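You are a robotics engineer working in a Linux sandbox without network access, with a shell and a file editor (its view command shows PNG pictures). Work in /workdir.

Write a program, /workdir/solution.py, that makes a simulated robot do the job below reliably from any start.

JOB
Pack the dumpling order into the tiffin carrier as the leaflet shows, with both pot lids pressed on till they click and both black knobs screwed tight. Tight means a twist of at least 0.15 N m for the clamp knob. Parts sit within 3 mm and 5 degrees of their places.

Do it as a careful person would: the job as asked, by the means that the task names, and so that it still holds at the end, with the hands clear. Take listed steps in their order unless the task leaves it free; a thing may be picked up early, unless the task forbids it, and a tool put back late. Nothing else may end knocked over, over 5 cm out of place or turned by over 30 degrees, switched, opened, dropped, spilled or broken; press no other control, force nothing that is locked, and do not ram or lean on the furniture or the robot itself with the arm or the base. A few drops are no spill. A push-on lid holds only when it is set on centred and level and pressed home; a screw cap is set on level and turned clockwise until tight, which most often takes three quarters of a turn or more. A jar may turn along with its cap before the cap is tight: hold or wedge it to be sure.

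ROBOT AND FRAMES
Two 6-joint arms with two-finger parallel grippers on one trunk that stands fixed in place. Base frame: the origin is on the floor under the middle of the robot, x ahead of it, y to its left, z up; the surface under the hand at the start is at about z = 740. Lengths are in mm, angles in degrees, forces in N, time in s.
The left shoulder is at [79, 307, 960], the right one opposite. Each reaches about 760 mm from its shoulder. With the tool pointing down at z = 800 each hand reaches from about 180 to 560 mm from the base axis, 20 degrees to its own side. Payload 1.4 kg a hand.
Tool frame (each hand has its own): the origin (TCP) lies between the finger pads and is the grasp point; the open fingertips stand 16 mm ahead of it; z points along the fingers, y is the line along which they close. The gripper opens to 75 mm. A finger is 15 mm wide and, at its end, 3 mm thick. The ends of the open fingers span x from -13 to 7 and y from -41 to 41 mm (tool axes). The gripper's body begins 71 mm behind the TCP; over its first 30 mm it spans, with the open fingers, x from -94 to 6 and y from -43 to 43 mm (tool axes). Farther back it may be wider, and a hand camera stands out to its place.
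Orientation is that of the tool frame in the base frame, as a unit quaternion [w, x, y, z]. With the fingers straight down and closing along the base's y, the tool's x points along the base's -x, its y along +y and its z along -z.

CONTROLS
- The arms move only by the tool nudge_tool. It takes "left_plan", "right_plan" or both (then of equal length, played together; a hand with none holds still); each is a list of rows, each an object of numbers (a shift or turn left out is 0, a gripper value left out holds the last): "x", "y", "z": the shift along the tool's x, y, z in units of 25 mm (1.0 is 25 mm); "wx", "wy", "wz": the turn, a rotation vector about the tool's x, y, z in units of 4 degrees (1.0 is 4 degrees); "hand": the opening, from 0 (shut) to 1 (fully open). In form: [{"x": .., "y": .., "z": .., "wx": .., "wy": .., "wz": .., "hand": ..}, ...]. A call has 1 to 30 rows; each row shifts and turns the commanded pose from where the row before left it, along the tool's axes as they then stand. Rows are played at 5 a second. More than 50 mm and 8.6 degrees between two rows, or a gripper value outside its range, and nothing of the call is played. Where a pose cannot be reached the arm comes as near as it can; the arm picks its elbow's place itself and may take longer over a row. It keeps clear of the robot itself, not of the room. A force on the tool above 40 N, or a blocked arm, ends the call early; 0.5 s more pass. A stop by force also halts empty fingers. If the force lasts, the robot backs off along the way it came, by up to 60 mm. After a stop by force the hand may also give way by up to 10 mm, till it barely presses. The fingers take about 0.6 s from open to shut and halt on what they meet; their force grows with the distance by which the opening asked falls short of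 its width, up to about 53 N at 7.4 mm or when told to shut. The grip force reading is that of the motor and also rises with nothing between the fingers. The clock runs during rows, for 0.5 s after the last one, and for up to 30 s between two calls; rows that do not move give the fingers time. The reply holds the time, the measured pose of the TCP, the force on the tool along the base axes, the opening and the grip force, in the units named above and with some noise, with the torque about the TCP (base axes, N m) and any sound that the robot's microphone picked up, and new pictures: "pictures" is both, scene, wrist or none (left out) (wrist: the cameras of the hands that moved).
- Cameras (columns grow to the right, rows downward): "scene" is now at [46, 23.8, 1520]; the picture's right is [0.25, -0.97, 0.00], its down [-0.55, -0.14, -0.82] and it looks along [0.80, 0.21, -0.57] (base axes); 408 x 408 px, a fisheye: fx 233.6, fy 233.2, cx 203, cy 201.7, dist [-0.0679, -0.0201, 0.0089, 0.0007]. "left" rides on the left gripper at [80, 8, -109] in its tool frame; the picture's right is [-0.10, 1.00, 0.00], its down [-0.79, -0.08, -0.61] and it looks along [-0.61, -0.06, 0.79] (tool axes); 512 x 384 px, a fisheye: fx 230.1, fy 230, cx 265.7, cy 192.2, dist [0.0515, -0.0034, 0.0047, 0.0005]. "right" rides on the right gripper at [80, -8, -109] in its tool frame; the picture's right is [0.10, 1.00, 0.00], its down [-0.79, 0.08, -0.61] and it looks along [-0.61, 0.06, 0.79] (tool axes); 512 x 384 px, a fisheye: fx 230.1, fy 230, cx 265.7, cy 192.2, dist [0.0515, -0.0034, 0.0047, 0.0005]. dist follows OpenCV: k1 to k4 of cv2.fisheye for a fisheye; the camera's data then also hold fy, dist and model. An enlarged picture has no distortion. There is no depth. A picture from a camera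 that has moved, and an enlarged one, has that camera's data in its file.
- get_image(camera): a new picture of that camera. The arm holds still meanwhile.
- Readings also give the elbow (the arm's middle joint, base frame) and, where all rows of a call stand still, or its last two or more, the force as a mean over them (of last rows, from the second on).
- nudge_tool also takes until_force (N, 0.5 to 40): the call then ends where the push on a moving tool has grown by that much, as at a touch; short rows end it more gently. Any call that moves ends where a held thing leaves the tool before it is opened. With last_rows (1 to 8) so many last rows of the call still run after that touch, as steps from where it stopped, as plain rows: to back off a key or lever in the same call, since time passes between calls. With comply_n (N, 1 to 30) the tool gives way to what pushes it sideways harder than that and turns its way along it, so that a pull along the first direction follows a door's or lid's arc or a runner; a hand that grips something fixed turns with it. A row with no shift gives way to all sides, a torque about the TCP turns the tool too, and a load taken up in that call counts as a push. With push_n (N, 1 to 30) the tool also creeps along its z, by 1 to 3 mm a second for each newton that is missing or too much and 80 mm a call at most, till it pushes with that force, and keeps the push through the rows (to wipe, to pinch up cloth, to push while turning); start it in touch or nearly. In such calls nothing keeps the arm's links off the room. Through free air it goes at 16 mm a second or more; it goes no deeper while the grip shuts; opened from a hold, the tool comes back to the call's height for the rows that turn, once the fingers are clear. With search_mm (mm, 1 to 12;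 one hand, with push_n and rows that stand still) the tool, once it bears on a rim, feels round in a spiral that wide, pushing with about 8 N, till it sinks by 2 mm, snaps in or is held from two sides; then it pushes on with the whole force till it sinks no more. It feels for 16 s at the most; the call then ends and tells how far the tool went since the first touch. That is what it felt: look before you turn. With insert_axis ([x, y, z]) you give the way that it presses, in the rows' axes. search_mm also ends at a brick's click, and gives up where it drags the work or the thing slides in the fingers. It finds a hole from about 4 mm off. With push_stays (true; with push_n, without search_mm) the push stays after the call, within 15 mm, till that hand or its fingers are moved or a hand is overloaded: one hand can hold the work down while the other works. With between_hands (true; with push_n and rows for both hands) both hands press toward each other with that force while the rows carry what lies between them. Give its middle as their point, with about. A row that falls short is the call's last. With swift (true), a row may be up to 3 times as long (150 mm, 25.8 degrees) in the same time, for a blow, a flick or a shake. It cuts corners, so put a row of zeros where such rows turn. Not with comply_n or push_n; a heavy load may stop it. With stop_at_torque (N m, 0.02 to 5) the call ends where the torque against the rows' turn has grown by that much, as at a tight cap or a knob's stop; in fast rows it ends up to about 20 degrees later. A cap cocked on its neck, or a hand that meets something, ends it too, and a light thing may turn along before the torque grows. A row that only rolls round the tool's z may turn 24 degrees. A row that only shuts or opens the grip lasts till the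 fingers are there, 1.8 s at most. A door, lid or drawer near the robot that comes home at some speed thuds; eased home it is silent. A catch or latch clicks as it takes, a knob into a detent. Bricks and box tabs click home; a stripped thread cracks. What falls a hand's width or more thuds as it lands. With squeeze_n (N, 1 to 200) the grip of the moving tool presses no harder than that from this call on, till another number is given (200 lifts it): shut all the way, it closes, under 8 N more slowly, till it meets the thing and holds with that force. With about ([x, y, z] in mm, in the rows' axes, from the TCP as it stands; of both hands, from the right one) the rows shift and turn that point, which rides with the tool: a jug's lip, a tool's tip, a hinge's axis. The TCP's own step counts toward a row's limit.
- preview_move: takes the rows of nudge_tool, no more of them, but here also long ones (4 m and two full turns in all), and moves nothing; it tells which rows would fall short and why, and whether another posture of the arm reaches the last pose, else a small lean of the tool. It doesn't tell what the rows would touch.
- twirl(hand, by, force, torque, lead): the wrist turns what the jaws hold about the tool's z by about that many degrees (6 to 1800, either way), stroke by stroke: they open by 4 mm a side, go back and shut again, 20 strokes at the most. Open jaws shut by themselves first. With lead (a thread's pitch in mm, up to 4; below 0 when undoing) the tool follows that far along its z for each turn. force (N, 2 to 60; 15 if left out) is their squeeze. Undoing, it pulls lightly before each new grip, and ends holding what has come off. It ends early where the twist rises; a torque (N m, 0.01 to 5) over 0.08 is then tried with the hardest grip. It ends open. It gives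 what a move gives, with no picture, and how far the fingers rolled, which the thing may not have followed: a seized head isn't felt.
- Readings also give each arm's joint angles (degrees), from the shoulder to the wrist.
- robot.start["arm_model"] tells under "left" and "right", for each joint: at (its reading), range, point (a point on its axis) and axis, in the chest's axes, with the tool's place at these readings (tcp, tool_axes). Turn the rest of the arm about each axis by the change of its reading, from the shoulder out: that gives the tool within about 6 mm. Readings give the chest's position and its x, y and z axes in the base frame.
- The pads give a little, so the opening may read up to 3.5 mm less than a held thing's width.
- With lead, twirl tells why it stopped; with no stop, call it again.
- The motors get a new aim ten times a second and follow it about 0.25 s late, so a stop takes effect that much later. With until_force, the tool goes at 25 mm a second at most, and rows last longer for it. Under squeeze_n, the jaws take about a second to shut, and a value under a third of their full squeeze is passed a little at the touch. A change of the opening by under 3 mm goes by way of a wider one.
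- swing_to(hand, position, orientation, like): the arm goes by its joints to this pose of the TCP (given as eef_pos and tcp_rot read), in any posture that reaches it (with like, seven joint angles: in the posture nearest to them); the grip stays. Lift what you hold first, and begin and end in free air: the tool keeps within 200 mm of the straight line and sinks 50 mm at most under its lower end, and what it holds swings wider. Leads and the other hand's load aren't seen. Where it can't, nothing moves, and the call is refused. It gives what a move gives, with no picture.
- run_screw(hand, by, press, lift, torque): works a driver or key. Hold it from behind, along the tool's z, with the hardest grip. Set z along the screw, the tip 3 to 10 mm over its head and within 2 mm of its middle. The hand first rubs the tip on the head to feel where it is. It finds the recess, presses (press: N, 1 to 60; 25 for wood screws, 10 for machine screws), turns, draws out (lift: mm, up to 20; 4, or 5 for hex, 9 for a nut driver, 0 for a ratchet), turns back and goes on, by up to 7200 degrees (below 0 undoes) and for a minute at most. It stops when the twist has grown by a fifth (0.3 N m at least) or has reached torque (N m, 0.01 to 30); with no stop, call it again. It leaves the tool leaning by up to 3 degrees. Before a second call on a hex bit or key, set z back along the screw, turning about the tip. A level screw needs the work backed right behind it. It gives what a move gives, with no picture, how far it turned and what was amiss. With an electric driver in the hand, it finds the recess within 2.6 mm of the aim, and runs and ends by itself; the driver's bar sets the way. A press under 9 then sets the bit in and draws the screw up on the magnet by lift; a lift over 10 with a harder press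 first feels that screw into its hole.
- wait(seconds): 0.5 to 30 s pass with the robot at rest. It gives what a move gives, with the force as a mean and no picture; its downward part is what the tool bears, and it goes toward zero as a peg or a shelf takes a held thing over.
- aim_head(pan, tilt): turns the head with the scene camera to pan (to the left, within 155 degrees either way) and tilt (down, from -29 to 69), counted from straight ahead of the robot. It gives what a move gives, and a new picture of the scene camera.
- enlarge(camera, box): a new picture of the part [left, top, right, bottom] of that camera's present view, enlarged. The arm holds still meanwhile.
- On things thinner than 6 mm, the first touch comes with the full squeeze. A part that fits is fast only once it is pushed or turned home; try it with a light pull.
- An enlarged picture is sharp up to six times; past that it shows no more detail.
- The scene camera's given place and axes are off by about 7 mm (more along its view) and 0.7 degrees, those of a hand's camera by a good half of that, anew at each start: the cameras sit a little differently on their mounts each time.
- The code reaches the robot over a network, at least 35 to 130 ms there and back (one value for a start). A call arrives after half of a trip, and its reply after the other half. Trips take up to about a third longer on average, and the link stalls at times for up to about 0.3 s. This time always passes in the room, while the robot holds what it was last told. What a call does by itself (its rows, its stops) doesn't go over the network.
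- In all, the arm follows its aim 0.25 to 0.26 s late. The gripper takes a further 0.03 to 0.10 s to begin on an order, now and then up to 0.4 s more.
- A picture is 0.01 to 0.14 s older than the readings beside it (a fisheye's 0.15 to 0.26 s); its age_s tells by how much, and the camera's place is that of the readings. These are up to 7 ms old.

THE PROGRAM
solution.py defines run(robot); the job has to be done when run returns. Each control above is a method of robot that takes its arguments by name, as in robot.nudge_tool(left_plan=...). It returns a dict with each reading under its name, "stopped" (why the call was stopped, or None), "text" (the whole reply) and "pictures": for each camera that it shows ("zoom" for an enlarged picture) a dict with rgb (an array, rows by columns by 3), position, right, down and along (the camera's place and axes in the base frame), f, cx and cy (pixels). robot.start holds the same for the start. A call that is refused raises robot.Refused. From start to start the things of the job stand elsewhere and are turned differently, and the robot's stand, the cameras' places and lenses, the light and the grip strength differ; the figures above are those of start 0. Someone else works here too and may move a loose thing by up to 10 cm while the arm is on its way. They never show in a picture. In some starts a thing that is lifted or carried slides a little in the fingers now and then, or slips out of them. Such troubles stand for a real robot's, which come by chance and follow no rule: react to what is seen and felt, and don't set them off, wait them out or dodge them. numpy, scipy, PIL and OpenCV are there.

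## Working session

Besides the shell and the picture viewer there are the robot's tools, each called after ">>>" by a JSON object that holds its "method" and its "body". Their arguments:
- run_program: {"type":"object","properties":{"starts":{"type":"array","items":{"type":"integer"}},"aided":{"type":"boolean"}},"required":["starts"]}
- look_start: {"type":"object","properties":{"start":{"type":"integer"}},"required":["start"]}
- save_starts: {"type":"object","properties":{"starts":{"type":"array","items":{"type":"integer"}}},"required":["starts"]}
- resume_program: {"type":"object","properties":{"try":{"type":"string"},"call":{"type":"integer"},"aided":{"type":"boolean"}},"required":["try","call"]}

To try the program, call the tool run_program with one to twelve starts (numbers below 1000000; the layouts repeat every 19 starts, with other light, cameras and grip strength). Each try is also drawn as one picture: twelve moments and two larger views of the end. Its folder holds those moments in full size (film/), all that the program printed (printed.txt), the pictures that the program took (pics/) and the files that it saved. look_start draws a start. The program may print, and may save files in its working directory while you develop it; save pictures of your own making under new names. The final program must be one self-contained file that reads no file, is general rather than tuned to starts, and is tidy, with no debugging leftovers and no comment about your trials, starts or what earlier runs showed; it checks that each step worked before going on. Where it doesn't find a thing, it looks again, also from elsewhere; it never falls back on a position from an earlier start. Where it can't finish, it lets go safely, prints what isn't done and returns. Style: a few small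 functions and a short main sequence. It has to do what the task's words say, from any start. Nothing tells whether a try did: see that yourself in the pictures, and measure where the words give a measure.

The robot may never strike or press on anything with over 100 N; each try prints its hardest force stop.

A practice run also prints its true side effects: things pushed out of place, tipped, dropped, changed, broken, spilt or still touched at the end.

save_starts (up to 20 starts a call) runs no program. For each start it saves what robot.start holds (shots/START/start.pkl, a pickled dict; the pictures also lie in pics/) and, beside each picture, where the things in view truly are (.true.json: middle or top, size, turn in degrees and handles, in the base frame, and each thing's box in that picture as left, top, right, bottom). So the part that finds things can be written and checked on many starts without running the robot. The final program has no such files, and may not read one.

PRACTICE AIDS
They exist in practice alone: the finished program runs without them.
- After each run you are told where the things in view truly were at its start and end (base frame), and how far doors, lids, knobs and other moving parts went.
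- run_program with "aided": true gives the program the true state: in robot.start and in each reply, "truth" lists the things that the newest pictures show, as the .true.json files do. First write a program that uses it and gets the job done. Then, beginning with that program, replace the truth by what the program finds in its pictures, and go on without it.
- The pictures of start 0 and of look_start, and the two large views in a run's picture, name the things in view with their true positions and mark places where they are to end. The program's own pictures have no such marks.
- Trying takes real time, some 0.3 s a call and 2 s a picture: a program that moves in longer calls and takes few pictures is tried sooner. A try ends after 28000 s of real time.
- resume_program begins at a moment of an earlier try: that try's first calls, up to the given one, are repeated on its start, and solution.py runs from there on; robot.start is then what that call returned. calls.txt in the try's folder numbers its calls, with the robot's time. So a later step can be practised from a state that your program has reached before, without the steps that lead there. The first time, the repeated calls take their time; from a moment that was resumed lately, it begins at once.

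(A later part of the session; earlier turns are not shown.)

```bash
cd /workdir; ls; ls dev src; wc -l src/*; cat src/e_arm.py
```

```text
dev
pics
runs
shots
solution.py
src
src_bak1
src_bak2
src_bak3
src_bak4
src_bak5
src_bak6
src_bak7
start0
dev:
__pycache__
armerrs.pkl
b1.py
ba.py
ba2.py
base.py
build.py
built.py
c1.py
c2.npy
c2.py
cm.py
cmp.py
d1.py
d2.py
dims.json
e1.py
ed.py
errs.pkl
exp.py
exp_full.py
exp_push.py
fing.py
g1.py
h1.py
j1.py
j2.py
j3.py
j4.py
j5.py
js.py
k1.py
k10.py
k2.py
k3.py
k4.py
k5.py
k6.py
k7.py
k8.py
k9.py
kin0.py
lg.py
load.py
m2.py
maps.py
mock.py
p1.out
p1.py
p2.py
p3.py
q1.py
q2.py
q3.py
r1.py
rec.py
rect.py
s1.npy
s1.out
s1.py
s2.out
s2.py
s3.pkl
s3.py
s4.py
s5.py
s6.py
s7.py
s8.py
s9.py
stub.py
t1.py
t10.py
t2.py
t3.py
t4.py
t5.py
t6.py
t7.py
t8.py
t9.py
u1.py
u2.py
u3.py
u4.py
u5.py
u6.py
u7.py
u8.py
u9.py
v1.py
v2.py
view.py
worlds.pkl
xp.py

src:
a_geometry.py
b_shapes.py
c_vision.py
d_survey.py
e_arm.py
f_world.py
g_plan.py
h_moves.py
i_main.py
   77 src/a_geometry.py
  249 src/b_shapes.py
  159 src/c_vision.py
  152 src/d_survey.py
  240 src/e_arm.py
  171 src/f_world.py
  326 src/g_plan.py
  420 src/h_moves.py
  161 src/i_main.py
 1955 total
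# ---------------------------------------------------------------- an arm

SIDES = {"left": 1, "right": -1}
# Base, shoulder, elbow, wrist pitch, wrist yaw and roll: each joint's place on the link before it, and its axis.
JOINTS = [((60, 0, 960), 2), ((20, 0, 0), 1), ((0, 0, 264), 1), ((245, 0, 60), 1), ((74, 0, 0), 2), ((0, 0, 0), 0)]
LIMITS = np.array([(-100, 100), (-85, 115), (26, 170), (-86, 86), (-84, 84), (-114, 114)])
SLACK = np.array([.15, .45, .35, .25, .28, .18])    # degrees by which a joint trails its aim
UPPER_ARM, FOREARM, FOREARM_BEND = 264.0, np.hypot(245, 60), np.degrees(np.arctan2(60, 245))
WRIST_TO_TOOL = pose((166.3, 0, -44), rot(0, 90, 0))
# How far the readings may err: each joint, the pose of the arm's foot and that of the tool.
DOUBT = np.diag(np.r_[.5, 1, .5, 4, 1.5, 2, 9, 9, 9, .7, .7, .7, 2, 2, 2, .4, .4, .4] ** 2)


class Setback(Exception):
    """Something is not as expected: look again and start the step afresh."""


def expect(condition, trouble):
    if not condition:
        raise Setback(trouble)


def links(side, q):
    """The poses of the forearm, the wrist and the tool at the joint angles (any number of them)."""
    poses = [flat(0, 300 * SIDES[side], 0)]
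    for (place, axis), angle in zip(JOINTS, np.moveaxis(q - (0, 0, 90, 0, 0, 0), -1, 0)):
        poses.append(poses[-1] @ pose(place, rot(np.multiply.outer(angle, np.eye(3)[axis]))))
    return poses[3], poses[4], poses[6] @ WRIST_TO_TOOL


def inverse(side, T):
    """The joint angles for tool poses (any number of them); the elbow is straight where they are too far."""
    W = T @ inv(WRIST_TO_TOOL)
    x, y, z = np.moveaxis(W[..., :3, 3] - (60, 300 * SIDES[side], 960), -1, 0)
    base = np.arctan2(y, x)
    c, s = np.cos(base)[..., None], np.sin(base)[..., None]
    ahead, aside = c * W[..., 0, :3] + s * W[..., 1, :3], c * W[..., 1, :3] - s * W[..., 0, :3]
    pitch = np.arctan2(-W[..., 2, 0], ahead[..., 0])
    r, z = np.hypot(x, y) - 20 - 74 * np.cos(pitch), z + 74 * np.sin(pitch)
    bend = np.arccos(np.clip((r * r + z * z - UPPER_ARM ** 2 - FOREARM ** 2) / (2 * UPPER_ARM * FOREARM), -1, 1))
    shoulder = np.arctan2(r, z) - np.arctan2(FOREARM * np.sin(bend), UPPER_ARM + FOREARM * np.cos(bend))
    elbow = bend + np.radians(FOREARM_BEND)
    return np.degrees(np.stack([base, shoulder, elbow, pitch - shoulder - elbow + np.pi / 2,
                                np.arcsin(np.clip(aside[..., 0], -1, 1)), np.arctan2(-aside[..., 2], aside[..., 1])], -1))


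def within_limits(q, spare=0.0):
    """The nearest joint angles inside the limits; a hand that is too far is drawn in at the same height and pitch."""
    q = q + np.maximum(LIMITS[2, 0] - spare - q[..., 2:3], 0) * (0, -.5, 1, -.5, 0, 0)
    return np.clip(q, LIMITS[:, 0] - spare, LIMITS[:, 1] + spare)


def between(A, B, step=30.0, turn=6.0):
    """Poses from A (left out) to B in a straight line."""
    d = gap(A, B)
    count = int(max(norm(d[:3]) / step, norm(d[3:]) / turn)) + 1
    return [shifted(A, d[:3] * k / count, d[3:] * k / count) for k in range(1, count + 1)]


def sweep(start, end, step):
    """Joint angles from start (left out) to end, all joints at once."""
    return np.linspace(start, end, int((abs(end - start) * (1, 1, .8, .7, .7, .5)).max() / step) + 2)[1:]


class Arm:
    """Moves a hand to true poses. How the readings err is learnt from the hand's camera."""

    def __init__(self, robot, side):
        self.robot, self.side = robot, side
        self.errors, self.doubt = np.zeros(18), DOUBT
        self.rest = (np.zeros(6), np.zeros(3))      # what the last look left unexplained, and where
        self.parts = [Thing(kind, np.eye(4)) for kind in ("forearm", "wrist", "hand")]
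        for part, shape in zip(self.parts, (FOREARM_SHAPE, WRIST_SHAPE, None)):
            part.shape, part.margin = shape, 1.5
        self.hand, self.clicked = self.parts[2], False
        self.held = self.origin = None              # what it holds, and where that lay
        self.pads = Thing("pads", np.eye(4))        # carries the held thing, and shifts as that slides
        self.take(robot.start)
        self.command, self.target = self.read, self.q
        self.sense, self.bias = np.ones(6), np.zeros(6)     # each joint's last direction, and its sag
        self.camera = Thing("camera", inv(self.read) @ camera_pose(robot.start["pictures"][side]))
        self.camera.parent = self.pads.parent = self.hand
        self.whole = View(robot.start["pictures"][side], self.camera)
        usual = pose((450, 250 * SIDES[side], 800), DOWN)
        self.learn(inverse(side, usual), usual, (5, 5, 5, 99, 99, 99))

    def take(self, reply):
        w, x, y, z = reply[self.side + "_tcp_rot"]
        self.read = pose(reply[self.side + "_eef_pos"], Rotation.from_quat([x, y, z, w]).as_matrix())
        self.q, self.width = inverse(self.side, self.read), reply[self.side + "_gripper_width"]
        self.twist, self.hand.shape = reply[self.side + "_torque"][2], hand_shape(round(self.width))
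        self.clicked |= "snap" in str(reply.get("heard"))
        for part, T in zip(self.parts, (*self.model(self.q)[:2], self.true(self.q))):
            part.T = T

    def model(self, q, errors=None):
        """Where the forearm, the wrist and the tool are at these readings of the joints."""
        e = self.errors if errors is None else errors
        forearm, wrist, tool = (pose(e[6:9], rot(e[9:12])) @ T for T in links(self.side, q + e[:6]))
        return forearm, wrist, tool @ pose(e[12:15], rot(e[15:]))

    def joints(self, T):
        """The readings of the joints that the model gives for tool poses."""
        e = self.errors
        return inverse(self.side, inv(pose(e[6:9], rot(e[9:12]))) @ T @ inv(pose(e[12:15], rot(e[15:])))) - e[:6]

    def room(self, T):
        """How many degrees the joints stay inside their limits at tool poses; below 0 is out of reach."""
        q = self.joints(T)
        q[..., 2] += min(self.errors[2], 0)
        return np.minimum(q - LIMITS[:, 0], LIMITS[:, 1] - q).min(-1)

    def leftover(self, T):
        return self.rest[0] * np.exp(-(norm(T[:3, 3] - self.rest[1]) / 150) ** 2)

    def true(self, q):
        T = self.model(q)[2]
        return shifted(T, *np.split(self.leftover(T), 2))

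    def aim(self, T):
        """The readings for a tool pose; past the wrist's limit the hand tilts about its fingertips."""
        T = shifted(T, *np.split(-self.leftover(T), 2))
        for _ in range(4):
            q = self.joints(T)
            T = shifted(T, 0, rot(0, 0, q[0]) @ (0, .6 * min(LIMITS[3, 1] + 1 - q[3], 0), 0))
        return q

    def slopes(self, q):
        T = self.model(q)[2]
        return np.array([gap(T, self.model(q, self.errors + d)[2]) for d in np.eye(18) * .01]).T / .01

    def uncertainty(self):
        """How far the hand may be off (see fit); less where it has just looked."""
        J = np.kron(np.eye(2), self.hand.T[:3, :3].T) @ self.slopes(self.q)
        play = min(1 + norm(self.hand.at - self.rest[1]) / 100, 2.5)
        return np.hypot(np.sqrt(np.diag(J @ self.doubt @ J.T)), play * np.repeat([1, .25], 3))

    def learn(self, q, T, noise=(1.5, 1.5, 1.5, .35, .35, .35)):
        """Takes in that at the readings q the hand is truly at T."""
        J, before = self.slopes(q), self.errors
        gain = self.doubt @ J.T @ inv(J @ self.doubt @ J.T + np.diag(np.square(noise)))
        for _ in range(3):
            self.errors = before + gain @ (gap(self.model(q)[2], T) + J @ (self.errors - before))
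        self.doubt = self.doubt - gain @ J @ self.doubt + 1e-4 * DOUBT
        self.rest = (gap(self.model(q)[2], T), T[:3, 3].copy())

    def commands(self, path):
        """The poses to command for joint angles, each joint led by as much as its friction holds it back."""
        aims, far = [], self.target
        for q in path:
            self.sense = np.where((q - far) * self.sense < -.1, -self.sense, self.sense)
            far = np.where((q - far) * self.sense > 0, q, far)
            aims.append(q + self.sense * SLACK + self.bias)
        self.target = path[-1]
        return links(self.side, within_limits(np.array(aims), 1.5))[2]

    def follow(self, path, opening=None):
        play({self: path}, opening)

    def go(self, goal, step=20.0):
        """Goes to the goal in a straight line."""
        self.follow([self.aim(T) for T in between(self.true(self.target), goal, step, step / 4)])
        expect(self.miss(goal) < 35, "the %s hand is blocked" % self.side)

    def trim(self, share=.85):
        """Makes up for how far the arm is off its aim."""
        bias = self.bias + share * (self.target - self.q)
        self.bias = bias / max(abs(bias).max() / 4, 1)

    def miss(self, goal, spots=((0, 0, 0),)):
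        """How far the spots (tool frame) are from where the goal has them; height counts less."""
        return norm((apply(goal, spots) - apply(self.hand.T, spots)) * (1, 1, .55), axis=1).max()

    def arrive(self, goal, tolerance, spots=((0, 0, 0),), tries=4):
        """Comes down to the goal again and again, always the same way, till it is met."""
        wanted = self.aim(goal)
        back = self.aim(shifted(goal, 5 * UP)) - wanted
        back += np.where(abs(back) > .15, np.sign(back), -self.sense) * .25
        for k in range(tries):
            self.follow([*sweep(self.target, wanted + back, 2), *(wanted + back * share for share in (1, .5, 0))])
            if self.miss(goal, spots) < tolerance or k == tries - 1:
                return
            self.trim(.5 if k else .85)

    def reset(self):
        """Sets the commanded pose anew, as after a stop it is only roughly known."""
        x, y, z, w = Rotation.from_matrix(self.command[:3, :3]).as_quat().tolist()
        with contextlib.suppress(self.robot.Refused):
            self.take(self.robot.swing_to(hand=self.side, position=self.command[:3, 3].tolist(), orientation=[w, x, y, z]))
        self.bias = np.zeros(6)

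    def grip(self, opening, force=200):
        self.take(self.robot.nudge_tool(**{self.side + "_plan": [{"hand": opening / 75}, {}]}, squeeze_n=force))
        return self.width

    def snap(self, around=None, size=60):
        """A view of the hand's camera: all of it, or enlarged to size (mm) round a point."""
        if around is None:
            return View(self.robot.get_image(camera=self.side)["pictures"][self.side], self.camera)
        return enlarged(self.robot, self.side, self.whole, around, size)


def play(paths, opening=None, **stop):
    """Takes each arm through its joint angles and lets it come to rest. Returns whether the stop asked for ended it."""
    commands = {arm: arm.commands(path) for arm, path in paths.items()}
    stages = [{arm: arm.command for arm in paths}]
    for goals in zip(*commands.values()):
        lines = [between(stages[-1][arm], goal, 48, 8.4) for arm, goal in zip(paths, goals)]
        stages += [{arm: line[min(k, len(line) - 1)] for arm, line in zip(paths, lines)}
                   for k in range(max(map(len, lines)))]
    stages += stages[-1:] * 2
    for first in range(0, len(stages) - 1, 30):
        poses = {arm: [stage[arm] for stage in stages[first:first + 31]] for arm in paths}
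        plans = {arm.side + "_plan": [row(A, B, opening) for A, B in zip(line, line[1:])] for arm, line in poses.items()}
        reply = next(iter(paths)).robot.nudge_tool(**plans, **stop)
        for arm, line in poses.items():
            arm.take(reply)
            arm.command = line[-1]
            if reply["stopped"]:
                arm.target, arm.command = arm.q, arm.read
        if reply["stopped"]:
            expect(stop and "torque" in reply["stopped"], reply["stopped"])
            return True
    return False


def row(A, B, opening):
    step = inv(A) @ B
    values = dict(zip(("x", "y", "z", "wx", "wy", "wz"), np.r_[step[:3, 3] / 25, rotvec(step) / 4].round(5).tolist()))
    return values if opening is None else {**values, "hand": opening / 75}


def enlarged(robot, name, whole, around, size):
    middle, half = whole.pixels(around), whole.f[0] * size / 2 / norm(around - whole.camera.at)
    half = min(max(half, whole.size[0] / 12), whole.size[1] / 2 - 1)
    middle = np.clip(middle, half, whole.size - half)
    area = [int(v) for v in (*(middle - half), *(middle + half))]
    return View(robot.enlarge(camera=name, box=area)["pictures"]["zoom"], whole.camera)
```

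```bash
cd /workdir; cat src/h_moves.py
```

```text
# ---------------------------------------------------------------- picking up and setting down

# For each kind: the squeeze, and the width of what lies between the fingers.
GRIPS = {"parcel": (3, 23.5), "pot": (25, 38), "dish": (25, 35), "lid": (30, 45), "knob": (40, 25.7),
         "cover": (50, 23), "handle": (50, 14.4)}
TIN_GRIP = (200, 2.8)
SNUG, TIGHT = 0.2, 0.3      # a knob's twist (N m); tight leaves room for the error of the reading
THREAD_TURNS = 6            # about so many turns, of 1 mm each, bring a knob down
ROOM = Thing("room", np.eye(4))


def park(world, arm):
    if abs(arm.target - PARKED).max() > 5:
        arm.follow(route(world, arm, PARKED, arm.width))


def travel(world, arm, goal, opening=None):
    arm.follow(route(world, arm, arm.aim(goal), opening or arm.width), opening)


def use(world, arm):
    """Gets the other arm out of this one's way."""
    for other in world.arms:
        if other is not arm:
            park(world, other)
    if world.busy is not arm:
        arm.reset()
    world.busy = arm


def back_off(world, arm, thing):
    arm.go(backed(arm.hand.T, way_out(world, arm, arm.hand.T, arm.width, thing) or 56), 9)


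def see(world, arm, thing, shift):
    """Looks at a thing that may be off by about shift: along the rod that it is on, or else lying flat."""
    freedom = level(shift, shift * 30 / thing.shape.size * bool(thing.shape.period))
    if thing.parent and thing.parent.kind == "frame":
        freedom = np.array([0, 0, shift, 0, 0, 0])
    share, seen = world.look(arm, {thing: freedom}, reach=max(6, 1.6 * shift))[thing]
    expect(share > (.25 if thing.parent else .4) and seen > 8, "the %s is not where it was" % thing.kind)


def reach_for(world, arm, thing, tool, opening, doubt=4.0):
    """Brings the open fingers round the thing, to the pose tool in its frame; the thing may be off by doubt."""
    back = way_out(world, arm, thing.T @ tool, opening, thing)
    expect(back, "no room for the hand at the %s" % thing.kind)
    travel(world, arm, backed(thing.T @ tool, back), opening)
    see(world, arm, thing, doubt)
    arm.arrive(backed(thing.T @ tool, 26), 1.5)
    see(world, arm, thing, .4 * doubt)
    arm.go(thing.T @ tool, 7)
    if 1.4 < arm.miss(thing.T @ tool) < 7:
        arm.trim(.6)
        arm.arrive(thing.T @ tool, 1.4, tries=3)
    expect(arm.miss(thing.T @ tool) < 4, "the hand can't get to the %s" % thing.kind)


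def is_gripped(arm, thing):
    return arm.width > max(GRIPS.get(thing.kind, TIN_GRIP)[1] - 5, 1.2)


def take_hold(arm, thing, pick, hold):
    """Shuts the fingers on the thing, which from then on rides with them (see Grasp)."""
    tool, (force, width) = thing.T @ pick, GRIPS.get(thing.kind, TIN_GRIP)
    arm.grip(0, force)
    expect(is_gripped(arm, thing) and arm.width < width + 4, "the fingers missed the %s" % thing.kind)
    plumb = pose(R=rot(0, np.degrees(np.arctan2(-hold[2, 0], -hold[2, 2])), 0))
    arm.pads.local = pose(apply(inv(arm.hand.T), tool[:3, 3]) * (1, 0, 1)) @ plumb
    arm.held, arm.origin = thing, (tool, thing.at[2])
    thing.parent, thing.local = arm.pads, inv(hold @ plumb)
    if thing.kind == "parcel":
        thing.shape = parcel_shape(arm.width + .5)


def pick_up(world, arm, thing, grasp):
    use(world, arm)
    reach_for(world, arm, thing, grasp.pick, grasp.opening)
    tool = thing.T @ grasp.pick
    up = way_out(world, arm, tool, grasp.opening, thing, load_of(thing, grasp.hold)) or 40
    take_hold(arm, thing, grasp.pick, grasp.hold)
    arm.go(shifted(tool, up * UP), 10)
    arm.trim()
    check_held(world, arm, 3, .8)


def check_held(world, arm, across=.25, down=1.5, close=()):
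    """Measures how the thing lies in the fingers; it may have moved so far across and down."""
    thing = arm.held
    expect(is_gripped(arm, thing), "the %s has slipped out" % thing.kind)
    shares = world.look(arm, {arm.pads: slide(thing, across, down)}, close, 3 + 1.7 * max(across, down))
    share, seen = shares[thing]
    expect(share > .35 or seen < 8, "the %s has shifted in the fingers" % thing.kind)
    return shares


def holding_at(arm, T):
    """The tool's pose at which what it holds is at T."""
    return T @ inv(arm.held.T) @ arm.hand.T


def clearance_over(world, arm, T, least=-2.0):
    """How far above T the held thing is in the open; None if the hand can't lift it there."""
    tool = holding_at(arm, T)
    return way_out(world, arm, tool, release_width(arm.held), arm.held, load_of(arm.held, inv(T) @ tool), least)


def easiest_seat(world, arm, holder, options):
    """Of poses in the holder's frame, each with a cost, the easiest for the thing as it lies in the hand."""
    poses, costs = map(np.array, zip(*options))
    costs = costs + strain(arm, holding_at(arm, holder.T @ poses))
    for least, k in itertools.product((NEAR, 0, -2), costs.argsort()[:min(80, np.isfinite(costs).sum())]):
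        if clearance_over(world, arm, holder.T @ poses[k], least):
            return poses[k]
    raise Setback("no room to set the %s down" % arm.held.kind)


def bring(world, arm, goal):
    """Carries the held thing to the open air over its goal."""
    travel(world, arm, holding_at(arm, shifted(goal, (clearance_over(world, arm, goal) or 60) * UP)))


def align(world, arm, holder, seat, height, tolerance, close=False):
    """Holds the thing over its seat (a pose in the holder's frame), by eye."""
    thing = arm.held
    ends = [(x, 0, 0) for x in (-1, 1)] * np.array(thing.shape.corners[:, 0].max() * .9 * bool(thing.shape.period))
    for k in range(5):
        spots = [(apply(thing.T, end + (0, 0, 12)), 70) for end in np.unique(ends, axis=0)] if close and k else ()
        shares = check_held(world, arm, close=spots)
        carrier = {part: shares[part] for part in world.stack()}
        expect(agreement(carrier) > .25 or not k and sum(seen for _, seen in carrier.values()) < 60,
               "the carrier is not where it was")
        tool, spots = holding_at(arm, shifted(holder.T @ seat, height * UP)), apply(inv(arm.hand.T) @ thing.T, ends)
        if k and arm.miss(tool, spots) < tolerance + .2 * (k - 1):
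            return
        arm.arrive(tool, .9 * tolerance, spots)


def let_go(world, arm, holder, seat):
    """Opens the fingers and draws them back; should they meet something as they open, it tries a little higher."""
    thing = arm.held
    for _ in range(3):
        if arm.grip(release_width(thing)) > release_width(thing) - 2:
            break
        arm.grip(0, GRIPS.get(thing.kind, TIN_GRIP)[0])
        arm.go(shifted(arm.true(arm.target), 2.5 * UP))
    arm.held, arm.bias, thing.shape = None, arm.bias * .3, SHAPES[thing.kind]
    thing.parent, thing.local = None if holder is ROOM else holder, flat(*seat[:3, 3], yaw_of(seat))
    back_off(world, arm, thing)


def set_down(world, arm, spot):
    """Sets the held thing on the table."""
    thing = arm.held
    bring(world, arm, spot)
    check_held(world, arm)
    arm.arrive(holding_at(arm, shifted(spot, 10 * UP)), 2)
    arm.go(holding_at(arm, spot), 4)
    let_go(world, arm, ROOM, spot)
    thing.local[2, 3] = TABLE
    see(world, arm, thing, 2.5)


def look_down(world, arm, thing, place):
    """Measures from straight above how far a thing lies off its place in its tin; 5 degrees count as 3 mm."""
    poses = np.array([pose(thing.at, attitude(yaw, pitch)) @ pose((-55, 0, -back))
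                      for yaw in range(0, 360, 15) for pitch in (0, -10, -20) for back in (70, 90)])
    q = arm.joints(poses)
    costs = np.maximum(10 - arm.room(poses), 0) + norm(q - arm.q, axis=1) / 20
    clear = (k for k in costs.argsort() if arm.room(poses[k]) > 0 and clearance(world, arm, q[[k]], arm.width, None) > WIDE)
    travel(world, arm, next((poses[k] for k in clear), arm.hand.T))
    freedom = level(2.5, 3 * bool(thing.shape.period))
    share, seen = world.look(arm, {thing: freedom}, [(thing.at + 15 * UP, 120)])[thing]
    expect(share > .25 and seen > 8, "the %s is not in its place" % thing.kind)
    error = gap(place, thing.local)
    return max(norm(error[:2]), .6 * abs(error[5]))


def set_over(world, arm, thing, hold, target):
    """Grips a thing that lies off its place in a tin and sets it over, lifting it only just."""
    width = release_width(thing)
    hold = shifted(hold, max(5.5 - apply(hold, box((-7, 7), (-width / 2, width / 2), [16]))[:, 2].min(), 0) * UP)
    with contextlib.suppress(Setback):
        reach_for(world, arm, thing, hold, width + 3, doubt=0)
        arm.grip(0, GRIPS[thing.kind][0])
        goal = thing.parent.T @ target @ hold @ pose(apply(inv(thing.T @ hold), arm.hand.at) * (1, 0, 1))
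        arm.arrive(goal, .9, ((-20, 0, 0), (20, 0, 0)))
        thing.local = target
    arm.grip(width)
    arm.bias = arm.bias * .3
    back_off(world, arm, thing)


def set_in(world, arm, tin, seat):
    """Sets the held thing into its bay or ring, and sets it over while it is seen off its place."""
    thing, place = arm.held, flat(*seat[:3, 3], yaw_of(seat))
    bring(world, arm, tin.T @ seat)
    align(world, arm, tin, seat, 10, 1.1)
    arm.go(holding_at(arm, shifted(tin.T @ seat, -UP)), 4)
    hold = inv(flat(*thing.at[:2], tin.at[2] + place[2, 3], yaw_of(thing.T))) @ arm.hand.T
    let_go(world, arm, tin, place)
    off, target = look_down(world, arm, thing, place), place
    for enough in np.linspace(2, 2.7, 8):
        if enough < off < 7:
            set_over(world, arm, thing, hold, target)
            off = look_down(world, arm, thing, place)
            target = shifted(target, np.clip(gap(thing.local, place)[:3], -3, 3) * .4)
    expect(off < 7, "the %s is off its place" % thing.kind)
    if off > 3:
        print("Not quite done: a %s lies %.1f mm off its place in the %s" % (thing.kind, off, tin.kind))


def cap(world, arm, tin, seat):
    """Sets the held lid on its pot; unless it clicks at once, the shut fingers press it home."""
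    lid, arm.clicked = arm.held, False
    pot = min(world.of_kind("pot"), key=lambda pot: norm(pot.at - apply(tin.T, seat[:3, 3])))
    bring(world, arm, tin.T @ seat)
    world.look(arm, {pot: level(.4, 0)})
    seat = flat(*pot.local[:2, 3], seat[2, 3], yaw_of(seat))
    align(world, arm, tin, seat, 12, 1, close=True)
    arm.go(holding_at(arm, shifted(tin.T @ seat, -3 * UP)), 3)
    let_go(world, arm, tin, seat)
    if not arm.clicked:
        arm, grasp = stand_over(world, lid)
        arm.clicked, top = False, backed(pose((0, 0, 10), grasp.hold[:3, :3]), 16)
        reach_for(world, arm, lid, backed(top, 5), 0)
        for depth in (9, 16, 24):
            if not arm.clicked:
                arm.go(backed(lid.T @ top, -depth), 4)
        arm.go(backed(lid.T @ top, 60), 9)
    expect(arm.clicked, "the lid doesn't click")


def stand_over(world, thing):
    """The arm and the upright grasp with which to work on a thing where it is."""
    way = find_way(world, thing, [(thing.T, 0)], upright=True)
    expect(way, "no hand gets at the %s" % thing.kind)
    use(world, way.arm)
    return way.arm, way.grasp


def is_home(world, arm, thing):
    """Whether a thing on the rods has gone all the way down."""
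    seat, spots = thing.local, thing.shape.corners * (1, 1, 0)
    close = [(apply(thing.T, (0, 0, 10)), max(2.4 * thing.shape.size, 80))]
    freedom = np.array([.7, .7, 3, 2, 2, .5] if thing.shape.big else [.3, .3, 3, 0, 0, 0])
    share, _ = world.look(arm, {thing: freedom}, close)[thing]
    proud, thing.local = (apply(thing.local, spots)[:, 2] - seat[2, 3]).max(), seat
    return share > .4 and proud < 5


def feel_down(arm, tool):
    """Goes down to the pose; where something holds the hand up, it feels round in small circles, twisting a little."""
    arm.go(tool, 2.5)
    high = arm.hand.at[2] - tool[2, 3]
    if high > 5:
        arm.follow([arm.aim(shifted(tool, rot(0, 0, angle) @ (3, 0, high - 4), 1.5 * np.sin(np.radians(1.5 * angle)) * UP))
                    for angle in range(0, 721, 30)])
        arm.go(tool, 2.5)


def thread(world, arm, frame, seat):
    """Lowers the held thing's eyes over the rods, down to its seat. After a miss it aims a little nearer or farther."""
    thing = arm.held
    eyes = np.array([(x, 0, EYE_TOP - 3 if "tin" in thing.kind else 0) for x in ((-ROD, ROD) if thing.shape.big else [0])])
    above, depth = ROD_TOP - eyes[0, 2] - seat[2, 3], 10 if thing.shape.big else 15
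    bring(world, arm, frame.T @ seat)
    for shift in (0, 1.3, -2.6, 1.3, 2.6, -5.2, 2.6):
        arm.pads.local = arm.pads.local @ pose((shift, 0, 0))
        align(world, arm, frame, seat, above + 4.5, 1.2 if thing.shape.big else .9, close=True)
        feel_down(arm, holding_at(arm, shifted(frame.T @ seat, (above - depth) * UP)))
        check_held(world, arm, down=3, close=[(p, 70) for p in apply(thing.T, eyes)])
        at = apply(inv(frame.T) @ thing.T, eyes)
        if at[:, 2].max() < ROD_TOP - depth + 5.5 and norm(abs(at[:, :2]) - (ROD, 0), axis=1).max() < 4:
            break
        arm.go(shifted(arm.hand.T, 14 * UP), 5)
    else:
        raise Setback("the %s won't go onto the rods" % thing.kind)
    for height in [*np.arange(above - 50, 10, -45), 6] if above > 25 else ():
        arm.go(holding_at(arm, shifted(frame.T @ seat, height * UP)), 5)
        check_held(world, arm)
    arm.go(holding_at(arm, shifted(frame.T @ seat, -2.5 * UP)), 4)
    let_go(world, arm, frame, seat)
    if not is_home(world, arm, thing):
        thing.attach(None)
        raise Setback("the %s hasn't gone down the rods" % thing.kind)


def turn_knob(world, arm, knob, poses):
    """Gives the knob one stroke, step by step from where it resists, and goes back. Returns whether it is tight."""
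    arm.grip(0)
    expect(is_gripped(arm, knob), "the fingers missed the knob")
    resists = knob in world.snug or play({arm: [arm.aim(T) for T in poses[2::2]]}, stop_at_torque=SNUG)
    done = likeness(poses, arm.hand.T).argmax()
    while resists and arm.twist < TIGHT and done + 1 < len(poses):
        done += 1
        arm.follow([arm.aim(poses[done])])
    tight = arm.twist >= TIGHT and arm.miss(poses[done]) < 5
    world.turns[knob] += done * STEP / 360
    if resists and world.turns[knob] > THREAD_TURNS - 1.5:
        world.snug.add(knob)
    arm.grip(KNOB_OPENING)
    arm.follow([arm.aim(T) for T in poses[:done + 1:2][::-1]])
    return tight


def screw(world, knob, turns):
    """Turns a knob down its rod till it is tight or has had so many turns in all. Returns whether it is tight."""
    arm, stroke = find_stroke(world, knob)
    use(world, arm)
    reach_for(world, arm, knob, stroke[0], KNOB_OPENING, doubt=1.5)
    while not (tight := turn_knob(world, arm, knob, knob.T @ stroke)) and world.turns[knob] < turns:
        see(world, arm, knob, .4)
        knob.local[2, 3] = KNOB_SEAT + max(THREAD_TURNS - 1 - world.turns[knob], 0)
        if arm.miss(knob.T @ stroke[0]) > 1.3:
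            arm.arrive(knob.T @ stroke[0], 1.3, tries=3)
    back_off(world, arm, knob)
    arm.reset()
    expect(world.turns[knob] > THREAD_TURNS - 2.5, "the knob binds before it is down")
    return tight


# ---------------------------------------------------------------- making room, and bringing things within reach

def put_aside(world, thing, spots):
    """Carries the thing to one of the spots (the first ones rather), if a hand can."""
    goals = [(T, k / 4) for k, spot in enumerate(spots) for T in alike(thing, spot)]
    way = goals and find_way(world, thing, goals)
    if way:
        pick_up(world, way.arm, thing, way.grasp)
        set_down(world, way.arm, easiest_seat(world, way.arm, ROOM, goals))
    return bool(way)


def clear_away(world, thing, reserved):
    return put_aside(world, thing, itertools.islice(free_spots(world, thing, reserved), 24))


def clear_front(world, thing):
    """Takes away something that lies in front of the thing, best to where the grown carrier won't shut it in."""
    frame, grown = world.stack()[0], copy.copy(world)
    grown.things = world.things + [Thing("red tin", frame.T @ flat(0, 0, PLATE + k * TIN_HEIGHT)) for k in range(3)]

    def stays_in_reach(other, spot):
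        with other.supposed(spot):
            return find_way(grown, other, [(spot, 0)], tries=20)

    front = thing.at + np.outer(np.arange(0, 130, 20), (-1, 0, 0)) + 10 * UP
    gaps = {other: other.distance(front).min() for other in world.things if not other.parent and other not in (thing, frame)}
    for careful, other in itertools.product((True, False), sorted((t for t in gaps if gaps[t] < 60), key=gaps.get)):
        spots = itertools.islice(free_spots(world, other, [Thing(other.kind, other.T)]), 40)
        if put_aside(world, other, (spot for spot in spots if not careful or stays_in_reach(other, spot))):
            return
    raise Setback("the %s is out of reach" % thing.kind)


def rake(world, thing, arm, tool, stroke):
    """Draws the thing toward the robot with the shut fingers, and finds it anew."""
    use(world, arm)
    hook = inv(thing.T) @ tool
    travel(world, arm, shifted(tool, 32 * UP), 0)
    see(world, arm, thing, 4)
    arm.arrive(shifted(thing.T @ hook, 18 * UP), 1.5)
    see(world, arm, thing, 1.5)
    arm.go(thing.T @ hook, 5)
    arm.go(shifted(thing.T @ hook, stroke), 7)
    thing.T = shifted(thing.T, stroke)
    arm.go(shifted(arm.hand.T, 40 * UP), 7)
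    park(world, arm)
    world.forget(thing)
    world.survey()


def bring_near(world, thing, goals):
    """For a thing that no hand carries to a goal in one go: sets it down half way, rakes it, or clears its front."""
    def leads_on(spot):
        with thing.supposed(spot):
            way = find_way(world, thing, goals, tries=40)
        return way and way.cost < 5

    if put_aside(world, thing, filter(leads_on, itertools.islice(free_spots(world, thing), 30))):
        return
    if way := "tin" not in thing.kind and find_rake(world, thing):
        return rake(world, thing, *way)
    clear_front(world, thing)


def draw_frame(world, frame, path):
    """Draws the frame along the path with a hand on each rod."""
    holds = {arm: rod_grasp(world, arm, frame, path) for arm in world.arms}
    for arm, hold in holds.items():
        reach_for(world, arm, frame, hold, 30)
    for arm in holds:
        arm.grip(0)
        expect(3 < arm.width < 8, "the fingers missed a rod")
    play({arm: [arm.aim(shifted(T @ hold, 6 * UP)) for T in path[:1] + path] for arm, hold in holds.items()})
    for arm in holds:
        arm.trim()
    play({arm: [arm.aim(shifted(path[-1] @ hold, z * UP)) for z in (6, 6, 3, 0, -3)] for arm, hold in holds.items()})
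    shift = np.mean([arm.hand.at - (path[-1] @ hold)[:3, 3] for arm, hold in holds.items()], 0)
    frame.T = shifted(path[-1], shift * (1, 1, 0))
    for arm in holds:
        arm.grip(30)
        arm.bias = arm.bias * 0
    for arm in holds:
        back_off(world, arm, frame)
        see(world, arm, frame, 6)


def fetch_frame(world):
    frame = world.of_kind("frame")[0]
    path, blockers = plan_station(world, frame)
    reserved = [Thing("frame", T) for T in [*path[::2], *shifted(path[-1], box((-20, 20), (-20, 20), [0]))]]
    while blockers:
        moved = next((thing for thing in blockers if clear_away(world, thing, reserved)), None)
        expect(moved, "the frame's way can't be cleared")
        blockers.remove(moved)
    draw_frame(world, frame, path)
```

```bash
cd /workdir; cat src/i_main.py
```

```text
# ---------------------------------------------------------------- the job

# A step brings a thing of a kind to x and z in the frame of its holder; one with no way to place it turns a knob.
Step = collections.namedtuple("Step", "place kind holder x z")
LEAFLET = [Step(thread, "blue tin", "frame", 0, PLATE),
           *(Step(set_in, "parcel", "blue tin", x, TIN_FLOOR) for x in BAYS),
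           Step(thread, "yellow tin", "frame", 0, PLATE + TIN_HEIGHT),
           *(Step(set_in, "parcel", "yellow tin", x, TIN_FLOOR) for x in BAYS),
           Step(thread, "red tin", "frame", 0, PLATE + 2 * TIN_HEIGHT),
           Step(set_in, "dish", "red tin", 0, TIN_FLOOR),
           *(Step(set_in, "pot", "red tin", x, TIN_FLOOR) for x in RINGS),
           *(Step(cap, "lid", "red tin", x, LID_SEAT) for x in RINGS),
           Step(thread, "cover", "frame", 0, PLATE + 3 * TIN_HEIGHT),
           Step(thread, "handle", "frame", 0, KNOB_SEAT - STRAP),
           *(Step(thread, "knob", "frame", x, THREAD_TOP) for x in (-ROD, ROD)),
           # One knob is run part way down first, or the other would lever the handle's far end up.
           # The knob that was tightened first is tried again at the end.
           *(Step(None, "knob", "frame", x, KNOB_SEAT + up) for x, up in ((ROD, 2), (-ROD, 0), (ROD, 0), (-ROD, -1)))]


def open_steps(world):
    return [step for step in LEAFLET if world.packed.get(step) not in world.things]


def pack(world, step):
    """Brings the easiest thing of the step's kind to its place; if none can be brought, one is got nearer."""
    holder, loose = world.of_kind(step.holder)[0], world.loose(step.kind)
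    options = seats(loose[0], step.x, step.z)
    goals = [(holder.T @ T, cost) for T, cost in options]
    for thing in loose:
        if thing.at[2] > TABLE + PLATE and not thing.shape.big:     # it may lie aslant: the table levels it
            return expect(clear_away(world, thing, ()), "no hand gets at the stray %s" % thing.kind)
    ways = {thing: way for thing in loose if (way := find_way(world, thing, goals))}
    if not ways:
        return bring_near(world, min(loose, key=lambda thing: thing.at[0]), goals)
    thing = min(ways, key=lambda thing: ways[thing].cost)
    arm = ways[thing].arm
    pick_up(world, arm, thing, ways[thing].grasp)
    step.place(world, arm, holder, easiest_seat(world, arm, holder, options))
    world.packed[step] = thing


def tighten(world, step):
    knob = min(world.of_kind("knob"), key=lambda knob: abs(knob.local[0, 3] - step.x))
    if step.z > KNOB_SEAT:
        screw(world, knob, THREAD_TURNS + KNOB_SEAT - step.z)
    else:
        expect(screw(world, knob, world.turns[knob] + THREAD_TURNS + 2), "the knob doesn't come tight")
    world.packed[step] = knob


def outlook(arm, x, y, z, pitch=0, roll=0):
    """A pose from which the hand's camera overlooks the table; y and roll count toward the arm's own side."""
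    side = SIDES[arm.side]
    return pose((x, y * side, z), attitude(-8 * side, pitch) @ rot(0, 0, roll * side))


def get_ready(world):
    """Finds the parts, and learns where the hands and their cameras truly are."""
    play({arm: sweep(arm.q, PARKED, 5) for arm in world.arms})
    world.survey()
    for arm in world.arms:
        world.find_fingertips(arm)
        arm.follow(sweep(arm.q, arm.aim(outlook(arm, 430, 220, 940)), 5))
        world.find_bearings(arm)
        for T in (outlook(arm, 560, 250, 920, pitch=30), outlook(arm, 480, 260, 900, roll=75)):
            travel(world, arm, T)
            world.look(arm, reach=10)
        park(world, arm)


def lay_down(world, arm):
    """Lifts the held thing clear and puts it on a free spot that the hand reaches, or back where it was taken."""
    thing, (tool, floor) = arm.held, arm.origin
    arm.go(shifted(arm.hand.T, (clearance_over(world, arm, thing.T) or 20) * UP), 6)
    world.look(arm, {arm.pads: slide(thing, 6, 6)}, reach=14)
    back = tool @ inv(arm.hand.T) @ thing.T
    goals = [(shifted(back, (floor - apply(back, thing.shape.corners)[:, 2].min()) * UP), 2 + tilt_of(back) + floor - TABLE)]
    for k, spot in enumerate(itertools.islice(free_spots(world, thing), 200)):
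        goals += [(T, k / 20) for T in alike(thing, spot)[::1 if thing.shape.period else 3]]
    set_down(world, arm, easiest_seat(world, arm, ROOM, goals))


def withdraw(world, arm):
    """Ends whatever the hand was doing: it lays down what it still holds, opens and parks."""
    if thing := arm.held:
        arm.grip(0, GRIPS.get(thing.kind, TIN_GRIP)[0])
        if is_gripped(arm, thing):
            lay_down(world, arm)
        else:
            arm.held = None
            world.forget(thing)
    if abs(arm.target - PARKED).max() > 5:
        arm.grip(min(arm.width + 8, 75))
        if clearance(world, arm, arm.q[None], arm.width, None)[0] < WIDE:
            arm.go(backed(arm.hand.T, 40), 8)
        park(world, arm)
    arm.reset()


def find_missing(world):
    """Looks for what the scene camera didn't find with the hands' cameras."""
    for arm, (x, y) in itertools.product(world.arms, ((480, 120), (480, 380), (380, 200))):
        if world.missing():
            use(world, arm)
            travel(world, arm, outlook(arm, x, y, 960, pitch=15), 75)
            world.look(arm)
            world.seek(TopView([arm.snap()], world.bounds))
    expect(not world.missing(), "not found: %s" % ", ".join(world.missing()))


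def clear_hands(world):
    for arm in world.arms:
        withdraw(world, arm)


def take_stock(world):
    clear_hands(world)
    world.survey()
    find_missing(world)


def frame_is_near(world):
    frame = world.of_kind("frame")[0]
    return (frame.at[0] < max(world.bounds[0] + 42, 430) + 20 and abs(frame.at[1]) < 50
            and abs(wrap(yaw_of(frame.T) - 90, 180)) < 15)


def advance(world, step):
    if not world.packed and not frame_is_near(world):
        fetch_frame(world)
    else:
        (pack if step.place else tighten)(world, step)


def attempt(action, world, *details):
    """Whether the action went through without a setback."""
    try:
        action(world, *details)
        return True
    except Exception as trouble:        # whatever went wrong, the next thing is to look again
        print("Setback:", trouble)
        return False


def work(world):
    """Does the open steps in order, and takes stock after each setback. Returns when done or getting nowhere."""
    tries, sure = collections.Counter(), True
    while (steps := open_steps(world)) and tries[steps[0]] < 10:
        tries[steps[0]] += 1
        sure = (sure and not world.missing() or attempt(take_stock, world)) and attempt(advance, world, steps[0])


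def run(robot):
    world = World(robot)
    if any(attempt(get_ready, world) for _ in range(3)):
        work(world)
    if not any(attempt(clear_hands, world) for _ in range(3)):
        print("Not done: clearing the hands")
    for step in open_steps(world):
        print("Not done: %s the %s (%s)" % ("placing" if step.place else "screwing down", step.kind, step.holder))
```

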